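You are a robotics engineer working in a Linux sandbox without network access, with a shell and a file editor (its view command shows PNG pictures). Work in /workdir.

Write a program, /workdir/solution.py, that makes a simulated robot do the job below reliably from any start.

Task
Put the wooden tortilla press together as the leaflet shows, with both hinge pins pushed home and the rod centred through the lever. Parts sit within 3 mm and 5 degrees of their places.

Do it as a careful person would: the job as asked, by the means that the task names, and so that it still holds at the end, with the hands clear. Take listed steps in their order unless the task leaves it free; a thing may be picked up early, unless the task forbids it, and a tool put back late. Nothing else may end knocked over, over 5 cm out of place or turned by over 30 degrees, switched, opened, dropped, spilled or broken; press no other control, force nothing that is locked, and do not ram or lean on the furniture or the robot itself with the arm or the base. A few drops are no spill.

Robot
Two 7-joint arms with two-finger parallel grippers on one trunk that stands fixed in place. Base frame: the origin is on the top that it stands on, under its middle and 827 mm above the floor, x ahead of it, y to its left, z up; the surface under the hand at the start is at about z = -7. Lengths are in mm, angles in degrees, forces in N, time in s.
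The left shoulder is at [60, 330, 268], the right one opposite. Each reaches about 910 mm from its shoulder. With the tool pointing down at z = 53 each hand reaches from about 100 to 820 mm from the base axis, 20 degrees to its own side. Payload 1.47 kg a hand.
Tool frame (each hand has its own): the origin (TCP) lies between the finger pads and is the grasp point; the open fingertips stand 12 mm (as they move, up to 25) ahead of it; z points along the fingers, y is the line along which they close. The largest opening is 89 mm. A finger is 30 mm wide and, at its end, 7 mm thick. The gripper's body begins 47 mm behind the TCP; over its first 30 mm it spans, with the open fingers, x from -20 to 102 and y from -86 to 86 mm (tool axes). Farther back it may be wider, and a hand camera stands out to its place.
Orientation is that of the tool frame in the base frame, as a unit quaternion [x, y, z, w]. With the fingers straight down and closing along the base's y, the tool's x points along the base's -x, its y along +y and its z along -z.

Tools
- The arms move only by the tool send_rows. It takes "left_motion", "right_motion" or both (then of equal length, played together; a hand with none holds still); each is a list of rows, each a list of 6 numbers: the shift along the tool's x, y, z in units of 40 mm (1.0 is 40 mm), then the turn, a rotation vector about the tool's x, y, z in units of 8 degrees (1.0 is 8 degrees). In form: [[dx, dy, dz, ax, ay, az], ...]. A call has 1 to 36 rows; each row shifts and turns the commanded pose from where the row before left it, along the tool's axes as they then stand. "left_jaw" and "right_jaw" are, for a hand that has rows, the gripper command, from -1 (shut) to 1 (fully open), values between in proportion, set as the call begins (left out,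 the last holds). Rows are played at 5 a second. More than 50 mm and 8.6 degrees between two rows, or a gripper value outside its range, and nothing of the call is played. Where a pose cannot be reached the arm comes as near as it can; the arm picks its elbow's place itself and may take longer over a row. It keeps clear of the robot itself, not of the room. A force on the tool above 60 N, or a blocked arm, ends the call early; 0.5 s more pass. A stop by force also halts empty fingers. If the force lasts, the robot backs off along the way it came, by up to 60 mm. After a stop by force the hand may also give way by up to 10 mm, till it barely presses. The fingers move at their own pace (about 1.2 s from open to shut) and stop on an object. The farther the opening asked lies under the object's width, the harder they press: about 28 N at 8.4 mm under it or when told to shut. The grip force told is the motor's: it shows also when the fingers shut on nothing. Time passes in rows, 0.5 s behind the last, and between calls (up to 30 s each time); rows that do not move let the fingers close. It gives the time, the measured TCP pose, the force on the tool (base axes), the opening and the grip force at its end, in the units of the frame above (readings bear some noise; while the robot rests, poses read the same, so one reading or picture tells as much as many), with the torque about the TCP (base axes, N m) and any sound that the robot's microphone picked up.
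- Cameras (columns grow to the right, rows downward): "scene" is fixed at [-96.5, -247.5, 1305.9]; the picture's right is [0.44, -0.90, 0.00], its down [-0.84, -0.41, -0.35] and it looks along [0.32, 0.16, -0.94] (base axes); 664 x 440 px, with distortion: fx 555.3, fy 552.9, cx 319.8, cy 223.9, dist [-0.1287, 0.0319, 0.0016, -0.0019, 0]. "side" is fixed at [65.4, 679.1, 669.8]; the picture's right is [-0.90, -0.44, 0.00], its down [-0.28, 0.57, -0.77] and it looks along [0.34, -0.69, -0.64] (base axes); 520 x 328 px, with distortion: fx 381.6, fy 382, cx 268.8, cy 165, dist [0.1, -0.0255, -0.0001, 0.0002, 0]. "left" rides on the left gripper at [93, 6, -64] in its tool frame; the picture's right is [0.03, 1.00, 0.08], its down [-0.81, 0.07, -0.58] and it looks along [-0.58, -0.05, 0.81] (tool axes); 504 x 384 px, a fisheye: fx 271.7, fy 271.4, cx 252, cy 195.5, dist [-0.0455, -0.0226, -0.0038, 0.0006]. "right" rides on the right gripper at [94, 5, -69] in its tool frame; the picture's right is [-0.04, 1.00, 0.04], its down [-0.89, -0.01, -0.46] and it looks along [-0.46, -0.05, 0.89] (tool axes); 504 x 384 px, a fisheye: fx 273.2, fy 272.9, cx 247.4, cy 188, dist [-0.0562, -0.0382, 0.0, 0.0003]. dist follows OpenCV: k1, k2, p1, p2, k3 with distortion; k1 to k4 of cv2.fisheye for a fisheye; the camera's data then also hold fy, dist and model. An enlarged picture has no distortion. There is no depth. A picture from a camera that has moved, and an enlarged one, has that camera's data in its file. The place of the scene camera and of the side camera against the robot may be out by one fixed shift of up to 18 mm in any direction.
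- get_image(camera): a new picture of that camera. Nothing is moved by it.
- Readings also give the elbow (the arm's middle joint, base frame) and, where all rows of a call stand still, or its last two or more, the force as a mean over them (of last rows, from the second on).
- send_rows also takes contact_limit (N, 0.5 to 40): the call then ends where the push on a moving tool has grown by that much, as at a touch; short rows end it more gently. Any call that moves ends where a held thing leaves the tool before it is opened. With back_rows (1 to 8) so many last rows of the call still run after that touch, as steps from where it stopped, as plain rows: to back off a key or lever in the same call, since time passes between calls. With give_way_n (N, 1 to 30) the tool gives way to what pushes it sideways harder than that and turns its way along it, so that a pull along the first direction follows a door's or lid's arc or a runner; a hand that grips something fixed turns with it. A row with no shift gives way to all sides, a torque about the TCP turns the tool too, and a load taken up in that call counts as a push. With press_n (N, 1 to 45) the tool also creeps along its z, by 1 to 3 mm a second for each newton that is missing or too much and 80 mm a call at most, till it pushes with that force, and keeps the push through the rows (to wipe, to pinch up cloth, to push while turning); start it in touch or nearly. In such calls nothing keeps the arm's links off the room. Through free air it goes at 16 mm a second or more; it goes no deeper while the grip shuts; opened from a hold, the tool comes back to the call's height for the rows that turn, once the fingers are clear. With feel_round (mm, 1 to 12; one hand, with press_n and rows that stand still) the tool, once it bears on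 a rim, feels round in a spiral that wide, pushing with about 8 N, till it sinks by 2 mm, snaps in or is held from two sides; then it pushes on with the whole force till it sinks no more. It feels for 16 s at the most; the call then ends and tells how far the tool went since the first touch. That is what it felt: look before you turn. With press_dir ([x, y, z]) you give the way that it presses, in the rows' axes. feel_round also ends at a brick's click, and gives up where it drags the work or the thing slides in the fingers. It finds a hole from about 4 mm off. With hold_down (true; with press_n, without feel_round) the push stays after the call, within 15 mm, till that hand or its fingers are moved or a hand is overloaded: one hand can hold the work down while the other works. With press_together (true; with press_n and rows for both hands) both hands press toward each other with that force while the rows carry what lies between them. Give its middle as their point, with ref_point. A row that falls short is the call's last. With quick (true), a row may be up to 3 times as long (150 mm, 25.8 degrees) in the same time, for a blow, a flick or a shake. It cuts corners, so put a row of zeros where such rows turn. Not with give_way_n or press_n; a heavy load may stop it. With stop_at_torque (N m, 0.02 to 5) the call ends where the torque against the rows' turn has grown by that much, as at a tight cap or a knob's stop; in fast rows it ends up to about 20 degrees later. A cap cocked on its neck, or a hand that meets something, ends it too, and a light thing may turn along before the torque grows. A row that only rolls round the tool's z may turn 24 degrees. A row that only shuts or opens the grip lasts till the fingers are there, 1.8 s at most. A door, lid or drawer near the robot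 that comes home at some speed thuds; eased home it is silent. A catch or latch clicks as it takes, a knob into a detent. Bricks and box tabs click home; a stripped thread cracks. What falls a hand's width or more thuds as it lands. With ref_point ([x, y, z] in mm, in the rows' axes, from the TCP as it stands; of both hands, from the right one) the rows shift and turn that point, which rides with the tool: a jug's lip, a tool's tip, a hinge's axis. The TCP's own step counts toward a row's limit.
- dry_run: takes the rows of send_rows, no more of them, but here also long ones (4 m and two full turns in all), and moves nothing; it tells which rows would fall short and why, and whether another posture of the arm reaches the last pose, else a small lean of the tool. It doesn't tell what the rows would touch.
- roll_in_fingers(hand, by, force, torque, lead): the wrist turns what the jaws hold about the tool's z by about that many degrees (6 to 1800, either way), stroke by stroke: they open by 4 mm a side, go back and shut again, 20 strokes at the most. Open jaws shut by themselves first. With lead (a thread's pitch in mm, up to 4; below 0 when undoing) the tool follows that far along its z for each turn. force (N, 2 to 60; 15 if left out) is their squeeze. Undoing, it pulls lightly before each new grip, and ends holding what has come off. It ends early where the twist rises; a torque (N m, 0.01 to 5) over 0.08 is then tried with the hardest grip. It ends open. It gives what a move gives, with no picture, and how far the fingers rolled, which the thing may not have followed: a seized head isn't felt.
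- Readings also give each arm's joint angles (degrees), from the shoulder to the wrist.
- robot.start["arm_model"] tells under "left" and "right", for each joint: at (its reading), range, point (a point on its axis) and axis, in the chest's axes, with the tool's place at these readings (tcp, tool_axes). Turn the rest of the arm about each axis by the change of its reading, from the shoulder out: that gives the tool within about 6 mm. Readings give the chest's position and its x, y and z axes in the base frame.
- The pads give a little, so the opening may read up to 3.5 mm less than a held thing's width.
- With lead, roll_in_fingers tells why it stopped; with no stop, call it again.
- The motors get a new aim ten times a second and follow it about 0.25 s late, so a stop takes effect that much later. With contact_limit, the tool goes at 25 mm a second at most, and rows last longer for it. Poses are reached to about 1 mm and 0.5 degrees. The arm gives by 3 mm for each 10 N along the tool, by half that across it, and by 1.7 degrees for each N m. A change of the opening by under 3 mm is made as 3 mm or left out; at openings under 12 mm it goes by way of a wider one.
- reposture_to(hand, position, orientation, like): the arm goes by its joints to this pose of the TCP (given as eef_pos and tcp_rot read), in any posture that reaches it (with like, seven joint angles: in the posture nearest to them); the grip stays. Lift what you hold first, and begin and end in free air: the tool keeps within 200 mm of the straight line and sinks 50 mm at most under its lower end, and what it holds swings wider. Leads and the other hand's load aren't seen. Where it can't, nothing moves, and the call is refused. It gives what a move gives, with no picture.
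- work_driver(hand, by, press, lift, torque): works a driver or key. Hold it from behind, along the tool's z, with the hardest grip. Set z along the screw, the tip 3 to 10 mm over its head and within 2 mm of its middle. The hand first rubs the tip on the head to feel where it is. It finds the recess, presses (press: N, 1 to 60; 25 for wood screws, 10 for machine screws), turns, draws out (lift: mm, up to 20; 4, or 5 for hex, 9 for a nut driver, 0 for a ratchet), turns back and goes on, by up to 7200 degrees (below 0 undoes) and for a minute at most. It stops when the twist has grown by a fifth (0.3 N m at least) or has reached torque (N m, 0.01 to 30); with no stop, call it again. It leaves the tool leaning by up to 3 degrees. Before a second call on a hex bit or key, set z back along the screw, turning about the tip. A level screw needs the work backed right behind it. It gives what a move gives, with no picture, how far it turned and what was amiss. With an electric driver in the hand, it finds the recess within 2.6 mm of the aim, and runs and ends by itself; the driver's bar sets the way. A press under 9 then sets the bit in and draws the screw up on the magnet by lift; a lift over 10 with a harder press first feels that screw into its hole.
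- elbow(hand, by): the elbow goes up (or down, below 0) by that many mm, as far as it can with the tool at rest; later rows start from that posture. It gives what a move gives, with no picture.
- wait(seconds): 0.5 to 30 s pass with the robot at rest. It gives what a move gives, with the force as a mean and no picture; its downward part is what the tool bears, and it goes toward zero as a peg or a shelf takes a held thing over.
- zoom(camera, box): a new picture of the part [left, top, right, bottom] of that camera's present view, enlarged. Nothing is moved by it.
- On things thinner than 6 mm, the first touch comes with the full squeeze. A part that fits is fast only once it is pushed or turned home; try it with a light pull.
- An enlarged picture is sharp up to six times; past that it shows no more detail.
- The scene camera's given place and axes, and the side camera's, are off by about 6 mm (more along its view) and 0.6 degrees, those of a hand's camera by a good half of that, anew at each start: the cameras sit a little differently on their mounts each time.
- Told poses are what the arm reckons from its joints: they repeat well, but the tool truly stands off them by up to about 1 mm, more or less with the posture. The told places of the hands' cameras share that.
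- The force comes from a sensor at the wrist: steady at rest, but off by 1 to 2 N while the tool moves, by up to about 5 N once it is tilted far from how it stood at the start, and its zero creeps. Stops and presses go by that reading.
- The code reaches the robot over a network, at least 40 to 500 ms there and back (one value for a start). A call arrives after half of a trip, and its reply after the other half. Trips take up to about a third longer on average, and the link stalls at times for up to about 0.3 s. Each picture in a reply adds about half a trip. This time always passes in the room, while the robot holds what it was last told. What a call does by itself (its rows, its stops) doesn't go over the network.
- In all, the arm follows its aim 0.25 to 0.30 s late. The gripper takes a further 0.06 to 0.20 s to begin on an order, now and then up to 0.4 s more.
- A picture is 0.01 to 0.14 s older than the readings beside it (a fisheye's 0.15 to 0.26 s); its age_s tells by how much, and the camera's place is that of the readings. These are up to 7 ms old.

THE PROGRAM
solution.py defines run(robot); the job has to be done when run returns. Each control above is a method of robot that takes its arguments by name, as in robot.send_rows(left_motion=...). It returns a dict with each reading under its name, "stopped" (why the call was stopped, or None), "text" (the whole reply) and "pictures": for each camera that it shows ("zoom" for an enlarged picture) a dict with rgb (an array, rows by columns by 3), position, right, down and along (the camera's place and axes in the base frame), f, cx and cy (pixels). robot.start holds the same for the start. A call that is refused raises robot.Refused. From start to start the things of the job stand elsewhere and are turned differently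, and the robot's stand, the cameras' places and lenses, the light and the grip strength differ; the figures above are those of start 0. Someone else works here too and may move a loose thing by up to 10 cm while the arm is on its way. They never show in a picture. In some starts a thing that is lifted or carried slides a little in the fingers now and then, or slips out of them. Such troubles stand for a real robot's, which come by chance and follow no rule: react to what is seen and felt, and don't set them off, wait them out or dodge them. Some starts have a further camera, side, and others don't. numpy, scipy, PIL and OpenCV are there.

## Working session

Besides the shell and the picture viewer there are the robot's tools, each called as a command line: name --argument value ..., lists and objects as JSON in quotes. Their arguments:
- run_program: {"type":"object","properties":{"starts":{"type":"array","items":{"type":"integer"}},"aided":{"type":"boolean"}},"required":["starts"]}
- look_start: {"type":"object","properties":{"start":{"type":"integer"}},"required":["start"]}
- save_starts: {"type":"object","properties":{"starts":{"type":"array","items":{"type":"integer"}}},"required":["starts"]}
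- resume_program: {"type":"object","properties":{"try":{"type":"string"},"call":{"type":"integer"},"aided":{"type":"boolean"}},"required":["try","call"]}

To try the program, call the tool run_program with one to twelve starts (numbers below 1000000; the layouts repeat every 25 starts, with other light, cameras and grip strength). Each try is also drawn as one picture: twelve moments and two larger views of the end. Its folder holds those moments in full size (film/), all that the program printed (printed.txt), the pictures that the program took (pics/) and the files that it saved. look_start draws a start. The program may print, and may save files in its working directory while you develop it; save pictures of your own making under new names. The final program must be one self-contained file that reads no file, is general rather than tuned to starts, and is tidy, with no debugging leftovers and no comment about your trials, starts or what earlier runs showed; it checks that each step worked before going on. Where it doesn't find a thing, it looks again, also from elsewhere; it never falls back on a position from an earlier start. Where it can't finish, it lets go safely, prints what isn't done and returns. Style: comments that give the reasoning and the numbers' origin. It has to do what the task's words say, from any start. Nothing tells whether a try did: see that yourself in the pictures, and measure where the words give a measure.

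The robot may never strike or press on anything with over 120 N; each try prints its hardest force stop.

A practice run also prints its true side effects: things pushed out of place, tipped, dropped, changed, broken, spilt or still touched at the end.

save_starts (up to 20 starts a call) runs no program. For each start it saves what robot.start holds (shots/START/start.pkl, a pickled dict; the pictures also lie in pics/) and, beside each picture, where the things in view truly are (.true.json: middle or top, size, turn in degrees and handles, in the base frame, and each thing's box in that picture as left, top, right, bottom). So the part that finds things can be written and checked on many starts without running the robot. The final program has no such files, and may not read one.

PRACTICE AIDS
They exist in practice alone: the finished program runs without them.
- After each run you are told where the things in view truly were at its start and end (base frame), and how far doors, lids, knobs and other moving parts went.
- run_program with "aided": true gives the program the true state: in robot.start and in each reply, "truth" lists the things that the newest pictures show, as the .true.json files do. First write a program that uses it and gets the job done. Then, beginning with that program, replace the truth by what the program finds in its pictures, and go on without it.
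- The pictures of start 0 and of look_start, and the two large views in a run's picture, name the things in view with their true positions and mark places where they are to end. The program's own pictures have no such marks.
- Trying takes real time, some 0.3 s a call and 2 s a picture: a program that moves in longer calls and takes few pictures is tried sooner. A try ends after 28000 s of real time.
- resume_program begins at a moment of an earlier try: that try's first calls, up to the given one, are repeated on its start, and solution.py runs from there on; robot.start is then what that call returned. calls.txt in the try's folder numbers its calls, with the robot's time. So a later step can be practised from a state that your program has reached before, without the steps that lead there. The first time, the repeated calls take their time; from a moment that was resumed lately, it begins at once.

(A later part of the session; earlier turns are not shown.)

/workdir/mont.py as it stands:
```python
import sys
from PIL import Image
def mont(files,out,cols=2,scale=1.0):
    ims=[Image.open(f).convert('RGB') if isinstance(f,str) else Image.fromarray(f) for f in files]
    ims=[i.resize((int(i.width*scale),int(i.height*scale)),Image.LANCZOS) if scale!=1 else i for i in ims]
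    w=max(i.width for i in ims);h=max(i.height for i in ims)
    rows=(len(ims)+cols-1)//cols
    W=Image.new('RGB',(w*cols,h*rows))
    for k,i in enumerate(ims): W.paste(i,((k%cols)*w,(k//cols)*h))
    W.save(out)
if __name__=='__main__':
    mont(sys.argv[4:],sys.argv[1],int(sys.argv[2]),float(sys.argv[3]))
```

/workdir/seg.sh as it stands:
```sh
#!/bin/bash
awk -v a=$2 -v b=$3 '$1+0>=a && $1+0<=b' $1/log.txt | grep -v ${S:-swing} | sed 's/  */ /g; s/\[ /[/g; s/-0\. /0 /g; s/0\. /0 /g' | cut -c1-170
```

View /workdir/runs/026_start4/film.png

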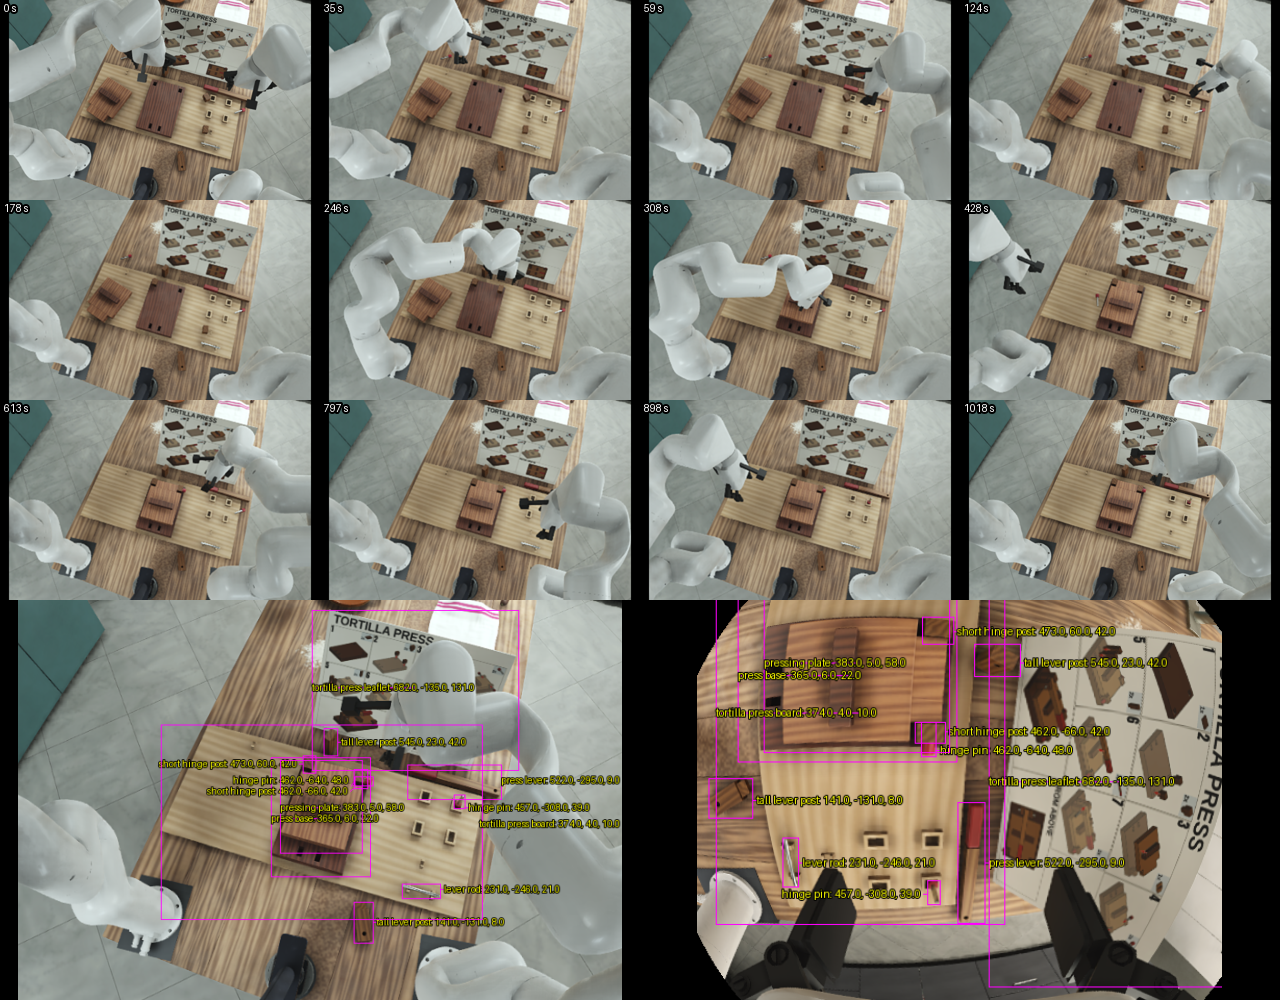

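```bash
cd /workdir && ./seg.sh runs/026_start0 520 1170 | cut -c1-140 | grep -v "pic "
```

```text
 523 glide r [0 0 10 0 0 -0.] err [0.13 0.04 0.59 0.17 0.04 0.15] F [-0.1 -0.1 -5.2] w 27.6 None 303.3
 531 glide r [0.1 0 25.7 0 0 0 ] err [-0.01 -0.55 -1.47 0.09 0.12 0.15] F [-0.4 -0.1 -5.2] w 27.6 and): the force on the tool changed by as 
 532 jaws 37.6 37.2 0.1 [-0.3 -0.2 0.1] 308.8
 534 glide r [-0.2 0 -68.9 0 0 0 ] err [0.39 -0.67 0.05 0.17 0.04 0.15] F [-0.6 -0.2 0 ] w 37.2 None 310.0
 535 jaws 89.0 88.7 0.2 [-0.2 0.1 0 ] 311.7
 543 refit press 2 0.84 [0.27 -0.19 -0.28 0 0 0.04]
 543 base alone 0.9 [0 -0.09 -0.02 0 0 0 ]
 544 refit plate 2 0.75 0.0 [0.55 -0.22 -0.03 -0.09 0.1 -0.02]
 544 SEEN plate [-0.22 0.77 0.21]
 556 MOVE pin left 3.17 [405.84 335.36 32.92] -> [454.69 61.24 45.6 ] True lean 9 15 [-38.25 0 18.56] [-0.97 0 -0.26] 33.802
 568 jaws 89.0 88.7 0.1 [-0.6 -0.2 -0.4] 320.8
 583 refit press 2 0.83 [-1.18 0.15 0.79 0 0 0.06]
 583 base alone 0.91 [-0.06 0.22 -0.24 0 0 0.04]
 583 jaws 89.0 88.7 0.1 [-0.6 -0.8 -0.7] 345.9
 599 refit pin 2 0.91 1.0 [-0.44 -0.11 -0.36 -0.15 0.25 1.34]
 607 glide l [14.5 0 96.7 0 0 0 ] err [-0.66 -0.34 -0.66 0 0 0.03] F [-0.7 0 0 ] w 34.1 None 364.6
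 611 refit pin 3 0.93 0.92 [-0.13 -0.07 0.05 0 -0.08 -0.03]
 613 glide l [1.2 0 6.9 0 -0.1 0 ] err [-0.82 -0.29 -0.72 0.02 0.2 0 ] F [-0.2 0 -0.6] w 34.1 None 367.4
 614 glide l [3.2 0 21.3 0 0 0 ] err [-0.73 0.02 -0.31 0 0.08 0.01] F [-0.1 -0.1 -0.3] w 34.1 None 369.0
 617 jaws 0 17.7 27.6 [-0.2 -0.1 -0.1] 370.5
 620 glide l [-19. 0 -125.2 0 0 0 ] err [-1.55 -0.01 -1.21 0 0.08 0.01] F [-0.7 -0.2 -0.4] w 17.7 None 372.4
 630 in hand pin 0.89 1.003 [-0.11 0.09 -0.18 0.01 -0.07 0.06]
 630 glance 67
 632 refit press 1 0.77 [-0.52 0.04 0.08 0 0 -0.03]
 637 jaws 0 0.0 22.5 [-0.4 -0.3 0 ] 381.3
 649 BRACE right [448.76 -67.83 87.07] 0
 654 glide r [0 0 58.8 0 0 0 ] err [0.15 0.26 0.07 -0.23 -0.11 0.19] F [-0.7 -0.2 0.3] w 0.0 None 391.4
 663 press r 30 {'give_way_n': 2, 'hold_down': True} [0.8 -0.5 8.3 0 -0.2 0 ] F [-1.4 -0.7 29.2] None 395.1
 677 glide l [25.5 0.2 88.3 0 0.1 -0.1] err [-0.51 -0.27 -0.7 0.01 -0.19 -0.28] F [-0.6 0.2 -0.6] w 17.7 None 399.6
 682 in hand pin 0.88 1.003 [-0.06 0.03 -0.13 0.01 -0.07 0.05]
 682 glance 13
 683 refit press 1 0.73 [0.15 -0.06 -0.14 0 0 0.04]
 687 glide l [-3.9 -0.2 1.3 0 0.1 -0.1] err [-0.39 -0.43 -1.13 -0.05 -0.18 -0.19] F [-0.9 0.1 -0.4] w 17.7 None 402.3
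 690 glide l [-7.6 0.2 2.6 0 0 0 ] err [0.48 -0.01 -1.07 -0.05 -0.18 -0.19] F [-1. 1.9 0.6] w 17.7 None 403.6
 696 glide l [-7.3 0 1.9 0 0 0 ] err [4.78 0.04 -2.72 0.17 0.06 -0.38] F [-2.1 10.2 1.1] w 17.7 None 404.8
 700 glide l [-4.1 -0.1 1.3 0 0 0 ] err [6.79 -0.17 -2.44 0.15 0.22 -0.54] F [-1.6 14. 0.6] w 17.7 None 405.9
 703 glide l [-2.7 0 0.7 0 0 0 ] err [6.97 -0.14 -2.39 0.07 0.31 -0.61] F [-0.9 13.8 0.2] w 17.7 None 406.8
 708 glide l [-2.7 0 0.7 0 0 0 ] err [7.53 0.07 -2.33 0 0.38 -0.52] F [-1.6 13.8 -0.4] w 17.7 None 407.9
 712 glide l [-2.7 0 0.7 0 0 0 ] err [7.46 -0.29 -2.31 -0.01 0.39 -0.6 ] F [-0.9 13.6 -0.5] w 17.7 None 408.9
 717 glide l [-2.8 0 0.7 0 0 0 ] err [7.67 0.14 -2.36 0.07 0.47 -0.61] F [-1.4 15.3 0.1] w 17.7 None 410.0
 720 glide l [-2.2 0 0.6 0 0 0 ] err [9.47 0.66 -2.84 0.05 0.47 -0.77] F [-2.3 17.9 1.7] w 17.7 None 410.9
 724 glide l [9.3 -0.1 -3.3 0 0 0 ] err [-0.25 0.1 -0.44 -0.05 -0.02 -0.19] F [-0.1 1. -2. ] w 17.7 None 412.0
 728 jaws 27.7 27.3 0.0 [-0.6 0.2 -0.1] 413.3
 736 glide l [-23.5 0 -89.1 0 0 0 ] err [-0.76 0.02 -1.18 -0.05 -0.02 -0.19] F [-0.2 0.2 -0.3] w 27.3 None 415.6
 745 press r 1 {'give_way_n': 2} [-6. 4.4 -0.2 -0.5 -0.8 0 ] F [-0.5 -0.1 0.8] None 418.2
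 747 glide r [-1.2 0.6 -67.3 0 0 0 ] err [0.12 0.39 0.05 0 0 0 ] F [-0.6 -0.2 0.3] w 0.0 None 419.5
 757 jaws 89.0 88.7 0.0 [-0.2 0 -0.3] 426.6
 769 refit press 2 0.61 [1.17 0.64 0.52 0 0 -0.21]
 769 base alone 0.87 [0.16 0.08 -0.17 0 0 0.02]
 770 refit pin 2 1.0 0.99 [-2.62 0.68 -3.87 0 -5.28 1.46]
 770 SEEN pin [31.71 3.72 5.61]
 775 MOVE pin left 0.59 [458.38 142.36 55.56] -> [455.61 61.58 46.43] True lean 5 0 [-47.74 0 17.33] [-1. 0 -0.] 0
 778 jaws 0 0.0 17.7 [-0.4 0.4 0.3] 440.4
 780 jaws 0 0.0 22.8 [-0.8 -0.4 0 ] 437.4
 789 BRACE right [448.86 -69.29 87.28] 0
 793 glide r [0 0 58.6 0 0 0 ] err [0.47 0.59 -0.12 0.23 0.11 -0.09] F [-0.7 -0.1 0.3] w 0.0 None 450.6
 805 press r 30 {'give_way_n': 2, 'hold_down': True} [0.8 0.5 8.7 0.1 0 -0.2] F [-1.9 -0.8 31.1] None 454.3
 827 glide l [0 -0.1 98. 0 0 0 ] err [-0.4 0.04 -0.25 0 -0.08 -0.04] F [-0.5 0.5 -0.1] w 0.0 None 460.0
 832 glide l [-7.9 0.2 -1.4 0 0 0 ] err [1.11 0.69 -1.08 -0.08 0 -0.2 ] F [-0.4 2.6 1. ] w 0.0 None 461.3
 837 glide l [-8. -0.2 -0.7 0 0 0 ] err [7.05 1.45 -1.83 0.09 0.32 -0.68] F [-0.6 13.2 4.8] w 0.0 None 462.5
 842 glide l [-7.4 -0.7 0.5 0 0 0 ] err [12.54 3.19 -2.4 0.1 0.65 -1.01] F [0 23.8 7.7] w 0.0 None 463.8
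 846 glide l [-3.5 -1.6 1. 0 0 0 ] err [14.47 3.09 -2.94 0.1 0.65 -1.17] F [0 26.6 9. ] w 0.0 None 464.9
 850 glide l [-2.3 -0.2 0.3 0 0 0 ] err [15.72 3.71 -3.04 0.11 0.81 -1.33] F [-0.1 27.6 10.1] w 0.0 None 465.8
 854 glide l [-2. -0.4 0.1 0 0 0 ] err [16.35 3.14 -3.16 0.19 0.89 -1.33] F [-0.1 29. 8.9] w 0.0 None 466.6
 859 glide l [16.2 3.3 -2.5 0 0 0 ] err [0.63 0.23 -1.05 -0.08 0 -0.2 ] F [-0.6 3.4 0.9] w 0.0 None 468.1
 863 glide l [5.9 -0.1 1. 0 0 0 ] err [-0.86 0.53 -1.38 0 -0.08 -0.04] F [-0.4 0.2 0.3] w 0.0 None 469.0
 869 glide l [0 0.1 -95.3 0 0 0 ] err [-0.32 -0.5 -0.48 -0.16 -0.07 -0.04] F [-0.3 0.3 0 ] w 0.0 None 470.5
 879 press r 1 {'give_way_n': 2} [-6.4 6.9 -0.6 -0.7 -1.2 0.1] F [-0.7 -0.4 0.4] None 473.1
 881 glide r [-1.5 0.7 -67.2 0 0 0 ] err [-0.79 0.24 -0.13 0.11 0 0 ] F [-0.6 -0.1 0.1] w 0.0 None 474.4
 893 jaws 89.0 88.7 0.0 [-0.4 0 -0.2] 483.3
 903 refit press 2 0.78 [4.64 1.49 -0.76 0 0 -0.24]
 903 base alone 0.92 [0.04 0.1 0.07 0 0 0.12]
 904 refit pin 2 0.94 0.99 [-0.73 1.29 -0.63 0 -0.06 1.3 ]
 904 SEEN pin [29.25 4.18 1.43]
 908 MOVE pin left 0.56 [459.02 134.04 58.89] -> [456.74 57.06 45.74] True lean 0 0 [-47.74 0 17.33] [-1. 0 -0.] 0
 912 jaws 0 0.0 21.2 [-0.4 -0.4 0 ] 496.2
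 915 jaws 0 0.0 22.1 [-0.6 0 0.2] 492.9
 925 BRACE right [449.71 -73.8 86.59] 0
 930 glide r [0 0 59.3 0 0 0 ] err [0.39 -0.21 -0.41 -0.32 0.01 0.17] F [-0.6 -0.1 0.1] w 0.0 None 508.1
 942 press r 30 {'give_way_n': 2, 'hold_down': True} [-0.5 -1.4 8. 0.6 0.1 0 ] F [-1.2 -0.5 28.8] None 511.8
 960 glide l [0 0 96.2 0 0 0 ] err [0.4 -0.1 -0.79 -0.16 0 -0.07] F [-0.2 0.1 -0.3] w 0.0 None 517.4
 964 glide l [-8. 0.3 -0.7 0 0 0 ] err [1. 0.35 -1.31 -0.08 0.08 -0.16] F [-0.5 3. 0.5] w 0.0 None 518.7
 969 glide l [-8. 0.1 -0.3 0 0 0 ] err [8.13 0.39 -1.71 0.1 0.56 -0.48] F [-0.7 13.7 3.2] w 0.0 None 520.0
 974 glide l [-6.8 -0.1 0.4 0 0 0 ] err [12.93 1.38 -1.74 0.18 0.81 -0.97] F [0.1 22.9 6.7] w 0.0 None 521.3
 979 glide l [-3.3 -0.8 0.4 0 0 0 ] err [14.38 2.04 -2.24 0.11 0.89 -1.13] F [0.4 25. 7.3] w 0.0 None 522.4
 982 glide l [-2.4 -0.6 0.4 0 0 0 ] err [16.01 2.51 -2.71 0.11 0.89 -1.29] F [1.4 26.7 7.6] w 0.0 None 523.2
 985 glide l [-1.8 -0.5 0.4 0 0 0 ] err [15.99 3.51 -3.03 0.11 0.89 -1.29] F [0.8 28.2 9.8] w 0.0 None 524.1
 990 glide l [15.9 2.1 -2.3 0 0 0 ] err [0.8 0.57 -1.44 -0.08 0.08 -0.32] F [0.2 4. 0.9] w 0.0 None 525.6
 993 glide l [6. -0.2 0.7 0 0 0 ] err [-0.39 0.15 -1.53 -0.16 0 -0.16] F [-0.6 -0.2 0 ] w 0.0 None 526.5
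 998 glide l [0 0 -94. 0 0 -0.] err [0.18 -0.58 -1.51 -0.16 0 -0.16] F [-0.3 0.1 -0.2] w 0.0 None 528.0
1006 press r 1 {'give_way_n': 2} [8. 5.9 -0.3 -1.3 0.7 0 ] F [-1.1 -0.4 0.6] None 530.6
1008 glide r [0.9 0.8 -67.5 0 0 0 ] err [0.45 0.97 0.38 0.08 -0.08 0 ] F [0 0.1 0 ] w 0.0 None 531.9
1017 jaws 89.0 88.7 0.1 [0 0.1 -0.3] 539.2
1025 refit press 2 0.81 [4.82 0.68 0.13 0 0 -0.16]
1025 base alone 0.93 [-0.03 0.05 -0.01 0 0 0 ]
1026 refit pin 2 0.93 0.95 [-1.24 1. -1.59 0 -0.17 1.5 ]
1026 SEEN pin [28.53 4.33 1.67]
1029 MOVE pin left 0.64 [459.42 128.52 58.76] -> [457.15 52.23 45.86] True lean 0 0 [-47.74 0 17.33] [-1. 0 -0.] 0
1031 jaws 0 0.0 22.9 [-0.5 0.1 0.2] 550.6
1034 jaws 0 0.0 22.3 [-0.3 0.1 -0.1] 548.1
1043 BRACE right [449.75 -78.61 86.7 ] 0
1047 glide r [0 0 59.2 0 0 0 ] err [-0.03 -0.35 0 -0.08 -0.08 -0.24] F [-0.4 -0.2 0.2] w 0.0 None 562.9
1057 press r 30 {'give_way_n': 2, 'hold_down': True} [-0.6 -0.7 8.2 0.8 0.1 0.2] F [-2.3 -0.7 30.8] None 566.5
1074 glide l [0 0 96.3 0 0 0 ] err [-0.52 0.37 0.71 0.01 0.16 -0.16] F [-0.4 0 -0.8] w 0.0 None 572.2
1077 glide l [-7.9 0.3 -1.2 0 0 0 ] err [1.17 -0.03 1.6 0.01 0.32 -0.24] F [-0.3 2.4 0.7] w 0.0 None 573.5
1082 glide l [-7.9 0.4 -1.6 0 0 0 ] err [6.95 0.09 1.3 0.02 0.49 -0.49] F [0.2 13.8 2.6] w 0.0 None 574.8
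1086 glide l [-6.5 0.3 -0.8 0 0 0 ] err [10.97 1.44 0.81 -0.06 0.57 -0.73] F [0.8 19.3 3.8] w 0.0 None 576.1
1091 glide l [-4.6 -1.2 0.5 0 0 0 ] err [11.04 2.18 0.54 -0.06 0.57 -0.97] F [0.9 19.8 5.2] w 0.0 None 577.1
1095 glide l [-4.4 -0.5 -0.2 0 0 0 ] err [8.9 2.64 -0.08 -0.07 0.41 -0.65] F [0.7 15.2 4.5] w 0.0 None 578.2
1100 glide l [-6.1 -0.1 -0.5 0 0 0 ] err [9.27 1.99 -0.41 -0.07 0.41 -0.81] F [1.3 16. 5.1] w 0.0 None 579.5
1106 glide l [-5.8 0.3 -0.6 0 0 0 ] err [8.68 2.17 -0.33 -0.15 0.49 -0.65] F [1.4 15. 3.5] w 0.0 None 580.8
1110 glide l [-3.9 0.2 -0.5 0 0 0 ] err [9.51 2.16 0.06 0.02 0.65 -0.65] F [0.6 16. 4.7] w 0.0 None 581.9
1114 glide l [-0.9 0 -0.1 0 0 0 ] err [10.28 2.13 0.16 0.02 0.65 -0.73] F [1. 17.3 4.8] w 0.0 None 582.8
1118 glide l [-0.8 0 -0.1 0 0 0 ] err [10.86 2.21 0.36 0.02 0.65 -0.73] F [0.4 18.8 5.8] w 0.0 None 583.6
1121 glide l [-0.6 0 -0.1 0 0 0 ] err [11.25 2.29 0.43 0.02 0.65 -0.73] F [0.4 18.6 5.5] w 0.0 None 584.5
1126 glide l [11.2 2. 0.4 0 0 0 ] err [0.64 0.74 0.31 -0.16 0 0 ] F [0.2 1.8 0.4] w 0.0 None 585.8
1129 glide l [5.9 -0.3 0.7 0 0 0 ] err [0.14 0 0.77 -0.16 0 0 ] F [0.3 0.1 -0.2] w 0.0 None 586.6
1134 glide l [0 0 -91.1 0 0 0 ] err [-0.08 -0.39 0.49 -0.16 0 0 ] F [0.1 0 0.2] w 0.0 None 588.1
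1143 press r 1 {'give_way_n': 2} [5.2 6.6 -0.7 -1. 0.7 0.2] F [-0.5 -0.2 0.5] None 590.8
1145 glide r [1. 0.2 -67.1 0 0 0 ] err [-0.13 -0.39 0.36 0 0 0 ] F [-0.8 0.3 0 ] w 0.0 None 592.1
1156 jaws 89.0 88.7 0.0 [0.3 -0.2 0.2] 601.0
1165 refit press 2 0.59 [1.55 0.58 0.36 0 0 -0.28]
1165 base alone 0.85 [0.1 0.22 0.04 0 0 0.17]
1165 refit pin 2 1.06 1.0 [1.39 1.13 0.24 0 0.04 1.1 ]
1165 SEEN pin [-0.07 0.55 1.21]
```

```bash
cd /workdir && ./seg.sh runs/026_start0 670 1170 | grep -B1 "pic " | grep -v "^--" | cut -c1-100; ls runs/026_start0/*.jpg | sed -n 24,40p
```

```text
 682 in hand pin 0.88 1.003 [-0.06 0.03 -0.13 0.01 -0.07 0.05]
 682 pic 33
 683 refit press 1 0.73 [0.15 -0.06 -0.14 0 0 0.04]
 683 pic 34
 769 refit press 2 0.61 [1.17 0.64 0.52 0 0 -0.21]
 769 pic 35
 770 refit pin 2 1.0 0.99 [-2.62 0.68 -3.87 0 -5.28 1.46]
 770 pic 36
 903 refit press 2 0.78 [4.64 1.49 -0.76 0 0 -0.24]
 903 pic 37
 904 refit pin 2 0.94 0.99 [-0.73 1.29 -0.63 0 -0.06 1.3 ]
 904 pic 38
1025 refit press 2 0.81 [4.82 0.68 0.13 0 0 -0.16]
1025 pic 39
1026 refit pin 2 0.93 0.95 [-1.24 1. -1.59 0 -0.17 1.5 ]
1026 pic 40
1165 refit press 2 0.59 [1.55 0.58 0.36 0 0 -0.28]
1165 pic 41
1165 refit pin 2 1.06 1.0 [1.39 1.13 0.24 0 0.04 1.1 ]
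1165 pic 42
runs/026_start0/f025_hand.jpg
runs/026_start0/f026_press.jpg
runs/026_start0/f027_refit.jpg
runs/026_start0/f028_press.jpg
runs/026_start0/f029_refit.jpg
runs/026_start0/f030_refit.jpg
runs/026_start0/f031_hand.jpg
runs/026_start0/f032_press.jpg
runs/026_start0/f033_hand.jpg
runs/026_start0/f034_press.jpg
runs/026_start0/f035_press.jpg
runs/026_start0/f036_refit.jpg
runs/026_start0/f037_press.jpg
runs/026_start0/f038_refit.jpg
runs/026_start0/f039_press.jpg
runs/026_start0/f040_refit.jpg
runs/026_start0/f041_press.jpg
```

```bash
cd /workdir && python mont.py v/a.jpg 1 1.0 runs/026_start0/f036_refit.jpg runs/026_start0/f038_refit.jpg runs/026_start0/f037_press.jpg
```

```text
(no output)
```

View /workdir/v/a.jpg

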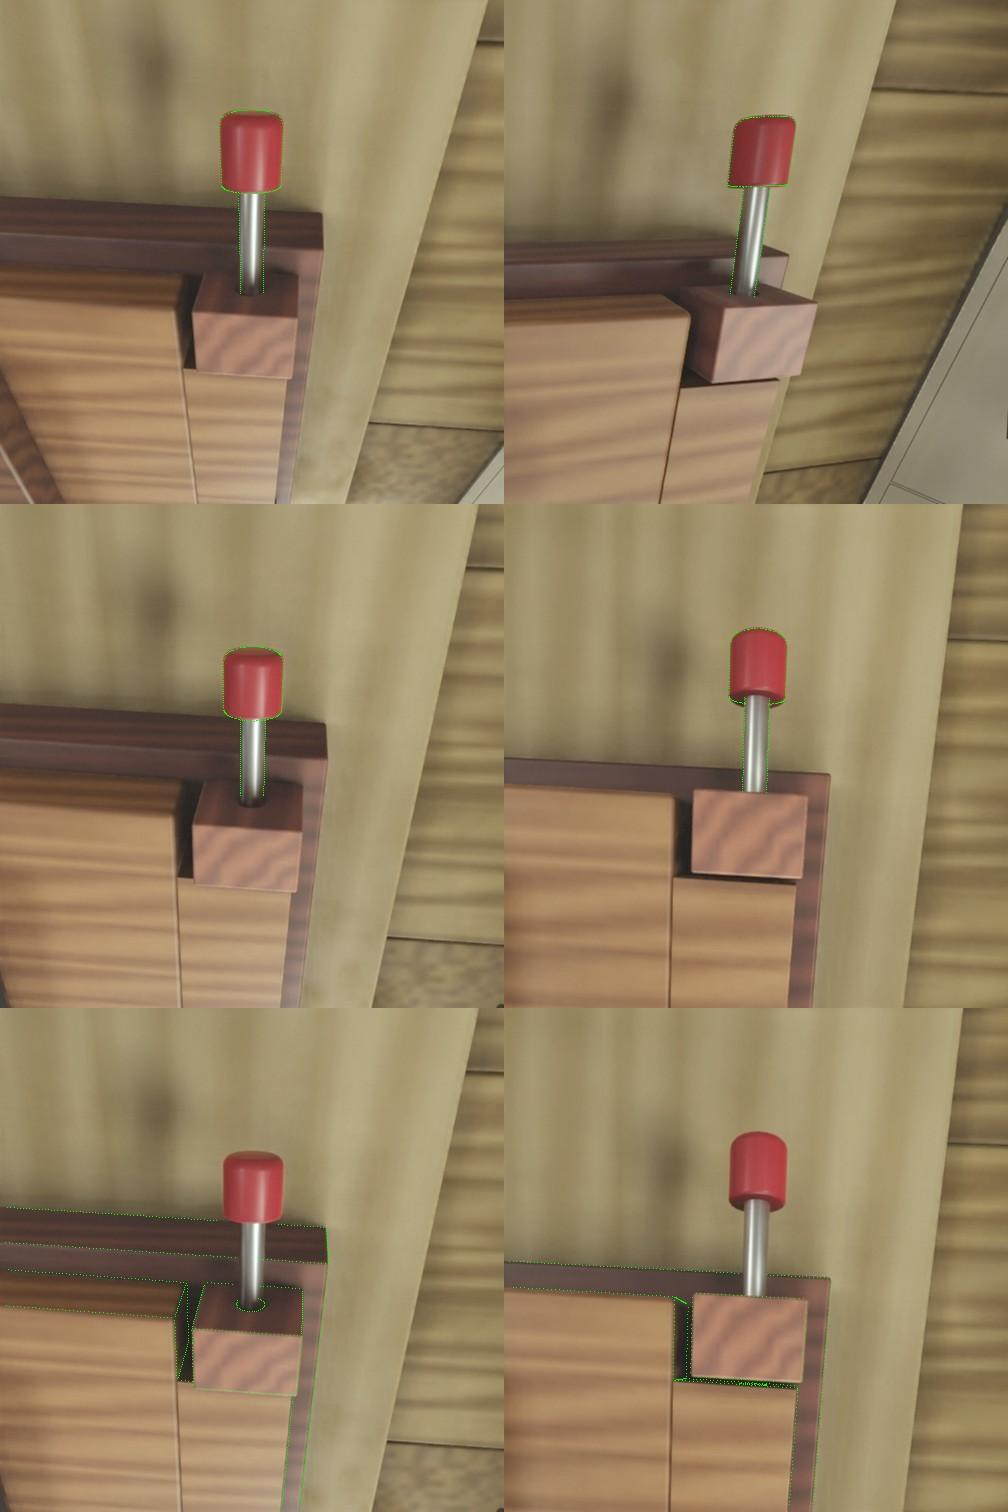

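```bash
cd /workdir && ./seg.sh runs/026_start0 1890 2290 | cut -c1-150 | grep -v "jaws 89"
```

```text
1891 glide l [0.6 -0.1 7.2 0 0 0 ] err [0.22 -0.66 -1.32 -0.35 -0.15 -0.12] F [0.5 -0.9 -0.1] w 38.8 None 1054.7
1893 glide l [0 0 23. 0 0 -0.] err [0.11 -0.65 -0.28 -0.35 -0.15 -0.12] F [0.3 -0.4 -0.5] w 38.8 None 1056.3
1896 jaws 0 22.9 27.7 [-0.1 -0.5 -0.7] 1057.8
1900 glide l [0.1 0 -127.2 0 0 0 ] err [0.14 -0.05 -0.39 0.12 0.18 -0.12] F [0.4 -0.2 -0.8] w 22.9 None 1059.7
1915 in hand lever 0.9 1.008 [-0.01 0.06 -0.19 0.01 0.01 -0.06]
1915 pic 82
1915 glance 37
1916 refit press 1 0.82 [-0.33 -0.52 -0.4 0 0 0.19]
1916 pic 83
1920 glide l [-0.7 -0.6 15.5 0 0 -0.2] err [-0.17 0.23 0.14 0.03 0.05 -0.04] F [0.2 -0.9 -0.5] w 22.9 None 1068.6
1924 in hand lever 0.91 1.008 [0.05 0.05 -0.12 0.01 0.03 -0.02]
1924 pic 84
1924 glance 7
1925 glide l [-0.1 -0.1 4.1 0 0 0 ] err [0.04 -0.23 0.53 0.04 0.08 -0.05] F [0.1 -0.6 -1. ] w 22.9 None 1071.2
1931 glide l [-0.1 0 10 0 0 0 ] err [0.07 0.27 0.53 0.04 0.08 -0.05] F [0.2 -0.6 -1. ] w 22.9 None 1075.3
1940 glide l [-0.2 0 23.7 0 0 0 ] err [0.29 0.46 -1.86 0.04 0.08 -0.05] F [0.5 -0.9 0 ] w 22.9 nd): the force on the tool changed by as muc 1079.3
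1942 jaws 32.9 32.9 0.2 [0.1 -0.6 -0.3] 1080.3
1943 glide l [0.3 0 -48.2 0 0 0 ] err [0.27 0.26 -0.4 0.04 0.08 -0.05] F [0.7 -0.6 -0.7] w 32.9 None 1081.6
1953 refit press 2 0.75 [0.57 0.76 0.43 0 0 -0.02]
1954 pic 85
1954 base alone 0.94 [0.12 0 -0.36 0 0 -0.18]
1954 refit lever 2 0.94 1.0 [0.78 -0.02 0.04 0 0.01 0.34]
1954 pic 86
1954 SEEN lever [-0.17 0.72 0.59]
1963 MOVE rod left 3.32 [209.81 -272.4 35.62] -> [232.7 -44.96 88.93] True lean 0 0 [5. 0 17.95] [1. 0 -0.] 23.912
1979 refit press 2 0.64 [-0.21 -0.53 0.69 0 0 -0.01]
1979 pic 87
1980 base alone 0.81 [0.46 -0.04 -0.45 0 0 -0.03]
1993 refit rod 2 0.64 0.99 [7.72 1.75 -0.62 0 0.03 -0.97]
1993 pic 88
1993 TROUBLE Trouble('the rod lies otherwise than thought')
1998 MOVE rod left 3.07 [211.72 -270.19 35. ] -> [237.04 46.65 89.17] True lean 0 15 [-5. 0 17.95] [1. 0 -0.] 23.912
2010 refit press 2 0.68 [-0.6 -0.2 -0.44 0 0 0.28]
2010 pic 89
2010 base alone 0.91 [0.3 -0.01 0.23 0 0 -0.07]
2021 refit rod 2 0.78 0.98 [-0.1 -0.1 0.15 0 -0.01 -0.04]
2021 pic 90
2030 glide l [0 0 95.5 0 0 0 ] err [0.23 0.22 0.94 -0.08 0.1 -0.11] F [0.7 -0.7 -0.3] w 24.5 None 1146.3
2032 refit rod 3 0.76 0.93 [-0.01 0.01 0 0 -0.1 0.07]
2033 pic 91
2034 glide l [0 0 7. 0 0.1 -0.1] err [0.46 0.01 0.94 -0.16 -0.08 -0.04] F [0.3 -0.6 -0.2] w 24.5 None 1149.0
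2036 glide l [0 0 16.3 0 0 0 ] err [1.16 0.07 1.05 -0.08 0 -0.04] F [0.5 -0.3 0 ] w 24.5 None 1150.5
2038 jaws 0 7.8 28.4 [0.7 -0.6 -0.2] 1152.0
2041 glide l [0.2 0 -118.8 0 0 0 ] err [-0.42 0.55 1.31 -0.16 -0.08 -0.04] F [0.2 -0.6 -0.2] w 7.8 None 1153.6
2046 in hand rod 1.01 1.001 [0.03 0.24 0.3 -0.01 -0.23 -0.26]
2047 pic 92
2047 glance 70
2048 refit press 1 0.62 [-0.17 -0.09 -0.33 0 0 0.12]
2048 pic 93
2053 glide l [-0.7 -13.5 51.6 0 0.3 -0.1] err [-0.07 0.73 0.59 0.12 0.05 -0.36] F [0.5 -0.3 -0.7] w 7.8 None 1160.5
2056 in hand rod 0.83 1.0 [-0.04 0.09 0.2 0 -0.04 -0.25]
2056 pic 94
2056 glance 51
2057 refit press 1 0.66 [-0.92 0.43 -1.1 0 0 -0.01]
2057 pic 95
2059 glide l [3.1 -0.8 0.8 0 0 0.3] err [0.39 0.65 0.12 0.12 -0.07 0.03] F [0.5 -0.1 -0.4] w 7.8 None 1163.3
2064 glide l [37. -0.3 0.2 0 0 0 ] err [-27.87 1.24 -0.96 0.04 0.01 0.04] F [0.7 -0.2 0.3] w 7.8 d): the force on the tool changed by as much 1165.5
2068 glide l [27.9 -0.3 0.1 0 0 0 ] err [-25.69 0.7 -0.57 0.04 0.15 0.22] F [0.8 0.3 1.5] w 7.8 d): the force on the tool changed by as much 1166.8
2071 glide l [-11.3 0.1 -0.1 0 0 0 ] err [-0.03 0.19 0 0.03 0.16 0.14] F [0.4 -0.4 -0.8] w 7.8 None 1168.3
2073 glide l [-4. 0 0 0 0 -0.] err [0.05 -0.1 0.23 0.03 0.16 0.14] F [0.6 -0.5 -0.5] w 7.8 None 1169.4
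2076 in hand rod 0.76 1.0 [0 0.01 0.01 0 0 -0.02]
2076 pic 96
2076 glance 50
2077 refit press 1 0.62 [0.04 -1.15 -0.03 0 0 -0.09]
2077 pic 97
2079 glide l [4.1 1. 0.3 0 0 0.1] err [-0.58 0.95 0.59 0.03 0.19 0.03] F [0.7 -0.6 -0.7] w 7.8 None 1172.1
2084 glide l [37. -0.3 0.2 0 0 0 ] err [-26.9 0.46 -1.18 -0.04 0.26 0.12] F [1. -0.2 -0.1] w 7.8 d): the force on the tool changed by as much 1174.5
2088 glide l [26.9 -0.3 0.1 0 0 0 ] err [-25.49 0.64 -1.02 0.03 0.19 0.03] F [0.9 -0.3 -0.6] w 7.8 d): the force on the tool changed by as much 1175.9
2092 glide l [-11.5 0.1 -0.1 0 0 0 ] err [-0.82 0.31 0.32 0.03 0.19 0.03] F [0.5 -0.5 -1. ] w 7.8 None 1177.4
2094 glide l [-4. 0 0 0 0 -0.] err [-0.51 0.46 0.46 0.03 0.19 0.03] F [0.7 -1. -0.3] w 7.8 None 1178.5
2096 glide l [0.4 14.1 -52.6 0 0 0 ] err [-0.78 1.15 0.26 -0.14 -0.11 -0.17] F [0.7 -0.3 -0.9] w 7.8 None 1179.7
2096 TROUBLE Trouble('the rod does not go in')
2100 MOVE rod left 1.21 [211.92 -270.96 34.92] -> [211.37 -275.06 17.21] False lean 0 0 [-4.1 0.34 17.72] [1. -0.01 0 ] 0
2109 in hand rod 0.84 0.998 [-0.08 0.02 -0.05 0 0.02 0.01]
2109 pic 98
2110 glide l [0.1 0 0 0 0 0 ] err [-0.45 0.06 0.49 -0.25 0.08 0.33] F [0.4 -0.3 -0.7] w 7.8 None 1187.6
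2119 glide l [-0.6 0 107.1 0 0 0 ] err [1.16 0.17 0.67 -0.25 0.08 0.33] F [0 -0.5 -0.4] w 7.8 None 1193.5
2126 glide l [-0.1 0 16. 0 0 0 ] err [1.31 0.56 -3.83 -0.25 0.08 0.25] F [0.1 -0.3 0.2] w 7.8 nd): the force on the tool changed by as muc 1197.1
2128 jaws 17.8 17.1 0.1 [0.3 -0.3 -0.5] 1198.3
2129 glide l [0.7 0 -119.3 0 0 0 ] err [0.47 0.31 0.99 -0.34 0 0.25] F [0.4 -0.7 -0.6] w 17.1 None 1200.0
2138 refit rod 2 0.64 0.99 [0.52 0.22 -0.1 0 0 -0.54]
2138 pic 99
2138 SEEN rod None
2142 MOVE rod left 3.22 [211.16 -271.83 34.88] -> [236.09 48.18 87.51] True lean 0 30 [-5. 0 17.95] [1. 0 -0.] 23.912
2154 refit press 2 0.68 [1.11 0.72 1.53 0 0 -0.09]
2154 pic 100
2154 base alone 0.88 [0.09 -0.01 -0.11 0 0 -0.09]
2165 refit rod 2 0.74 0.99 [-0.01 0.04 0.11 0 -0.02 0.05]
2165 pic 101
2172 glide l [-0.3 0 95.5 0 0 0 ] err [0.71 0.45 0.36 0.01 -0.01 0.03] F [0.3 -0.2 -0.2] w 23.6 None 1232.7
2175 refit rod 3 0.74 0.93 [0.02 0.05 0.21 0 -0.06 0.04]
2175 pic 102
2177 glide l [0 -0.1 6.8 0 0.1 0 ] err [0.59 0.31 1.27 0.01 -0.07 0.07] F [0.6 -0.7 -0.3] w 23.6 None 1236.2
2179 glide l [-0.1 0 16.5 0 0 0 ] err [0.81 0.5 0.4 0 -0.23 0.07] F [0.7 -0.6 0 ] w 23.6 None 1237.7
2182 jaws 0 7.8 28.3 [0.6 -0.3 0.1] 1239.1
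2185 glide l [0.5 0 -118.8 0 0 0 ] err [0.14 1.04 0.65 -0.16 -0.22 0.07] F [0.2 -0.6 -0.6] w 7.8 None 1240.8
2191 in hand rod 0.94 1.0 [-0.07 0.35 -0.29 -0.02 0.12 -0.35]
2191 pic 103
2191 glance 71
2193 refit press 1 0.71 [0.13 0.19 0.19 0 0 0.08]
2193 pic 104
2197 glide l [1.3 -30.1 49.7 0 -0.2 0.4] err [0.33 0.1 -0.5 0.06 -0.07 0.15] F [0.6 -0.6 -1. ] w 7.8 None 1248.5
2200 in hand rod 0.67 1.0 [0 0.01 0.01 0 0.01 -0.02]
2200 pic 105
2200 glance 50
2201 refit press 1 0.76 [-0.71 -0.29 -0.48 0 0 -0.02]
2201 pic 106
2203 glide l [3.3 0 0.5 0 0 0 ] err [1.24 -0.05 -0.79 -0.04 0.04 0.06] F [-0.1 -0.6 -0.7] w 7.8 None 1251.2
2207 glide l [37. -0.2 -0.1 0 0 0 ] err [-27.52 0.48 -0.95 0.06 -0.06 0.12] F [0.8 -0.2 -0.7] w 7.8 d): the force on the tool changed by as much 1253.
2215 glide l [27.5 -0.2 -0.1 0 0 0 ] err [-0.58 0.2 -0.65 0.06 -0.06 0.12] F [0.7 -0.9 -0.1] w 7.8 None 1257.8
2217 jaws 17.8 17.1 0.0 [0.5 -0.8 -0.1] 1258.9
2218 glide l [0 29.3 -50.7 0 0 0 ] err [-0.49 0.23 -0.92 0.21 -0.02 -0.04] F [0.4 -0.4 -0.3] w 17.1 None 1260.2
2229 refit press 2 0.67 [1.17 0.21 1.09 0 0 -0.04]
2229 pic 107
2229 base alone 0.88 [-0.42 0 -0.67 0 0 -0.04]
2230 refit rod 2 0.69 1.0 [-1.32 -0.29 -3.44 0 -2.26 2.18]
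2230 pic 108
2230 SEEN rod [48.53 3.23 3.11]
2234 MOVE rod right 1.11 [237.75 112.04 100.72] -> [234.53 1.15 89.06] True lean 2 0 [-61.78 0 17.33] [-1. 0 -0.] 0
2242 jaws 0 0.0 14.6 [-0.2 0 0.4] 1279.3
2254 glide r [0 0 52.6 0 0 0 ] err [-0.2 0.74 0.84 0.13 0.08 -0.06] F [-0.4 0.1 0.6] w 0.0 None 1290.0
2271 glide r [-55.5 2.1 -5. 0 0 0 ] err [0.09 0.69 0.19 0.13 0.08 -0.06] F [-0.4 -0.1 0.5] w 0.0 None 1296.2
2272 glide r [6. -0.2 0.5 0 0 0 ] err [0.71 0.66 0.74 0.13 0.08 -0.06] F [-0.5 -0.1 0.5] w 0.0 None 1297.1
2273 glide r [0 0 -48.1 0 0 0 ] err [0.09 0.29 1.21 0.13 0.08 0.02] F [-0.3 -0.1 0.1] w 0.0 None 1298.4
2284 refit press 2 0.64 [0.84 0.75 -0.56 0 0 -0.08]
2284 pic 109
2284 base alone 0.85 [-0.59 0.03 0.2 0 0 0.04]
2284 refit rod 2 0.87 0.69 [-0.13 0.5 -0.48 0 -0.06 -0.24]
2284 pic 110
2284 SEEN rod [0.54 0.31 0.21]
```

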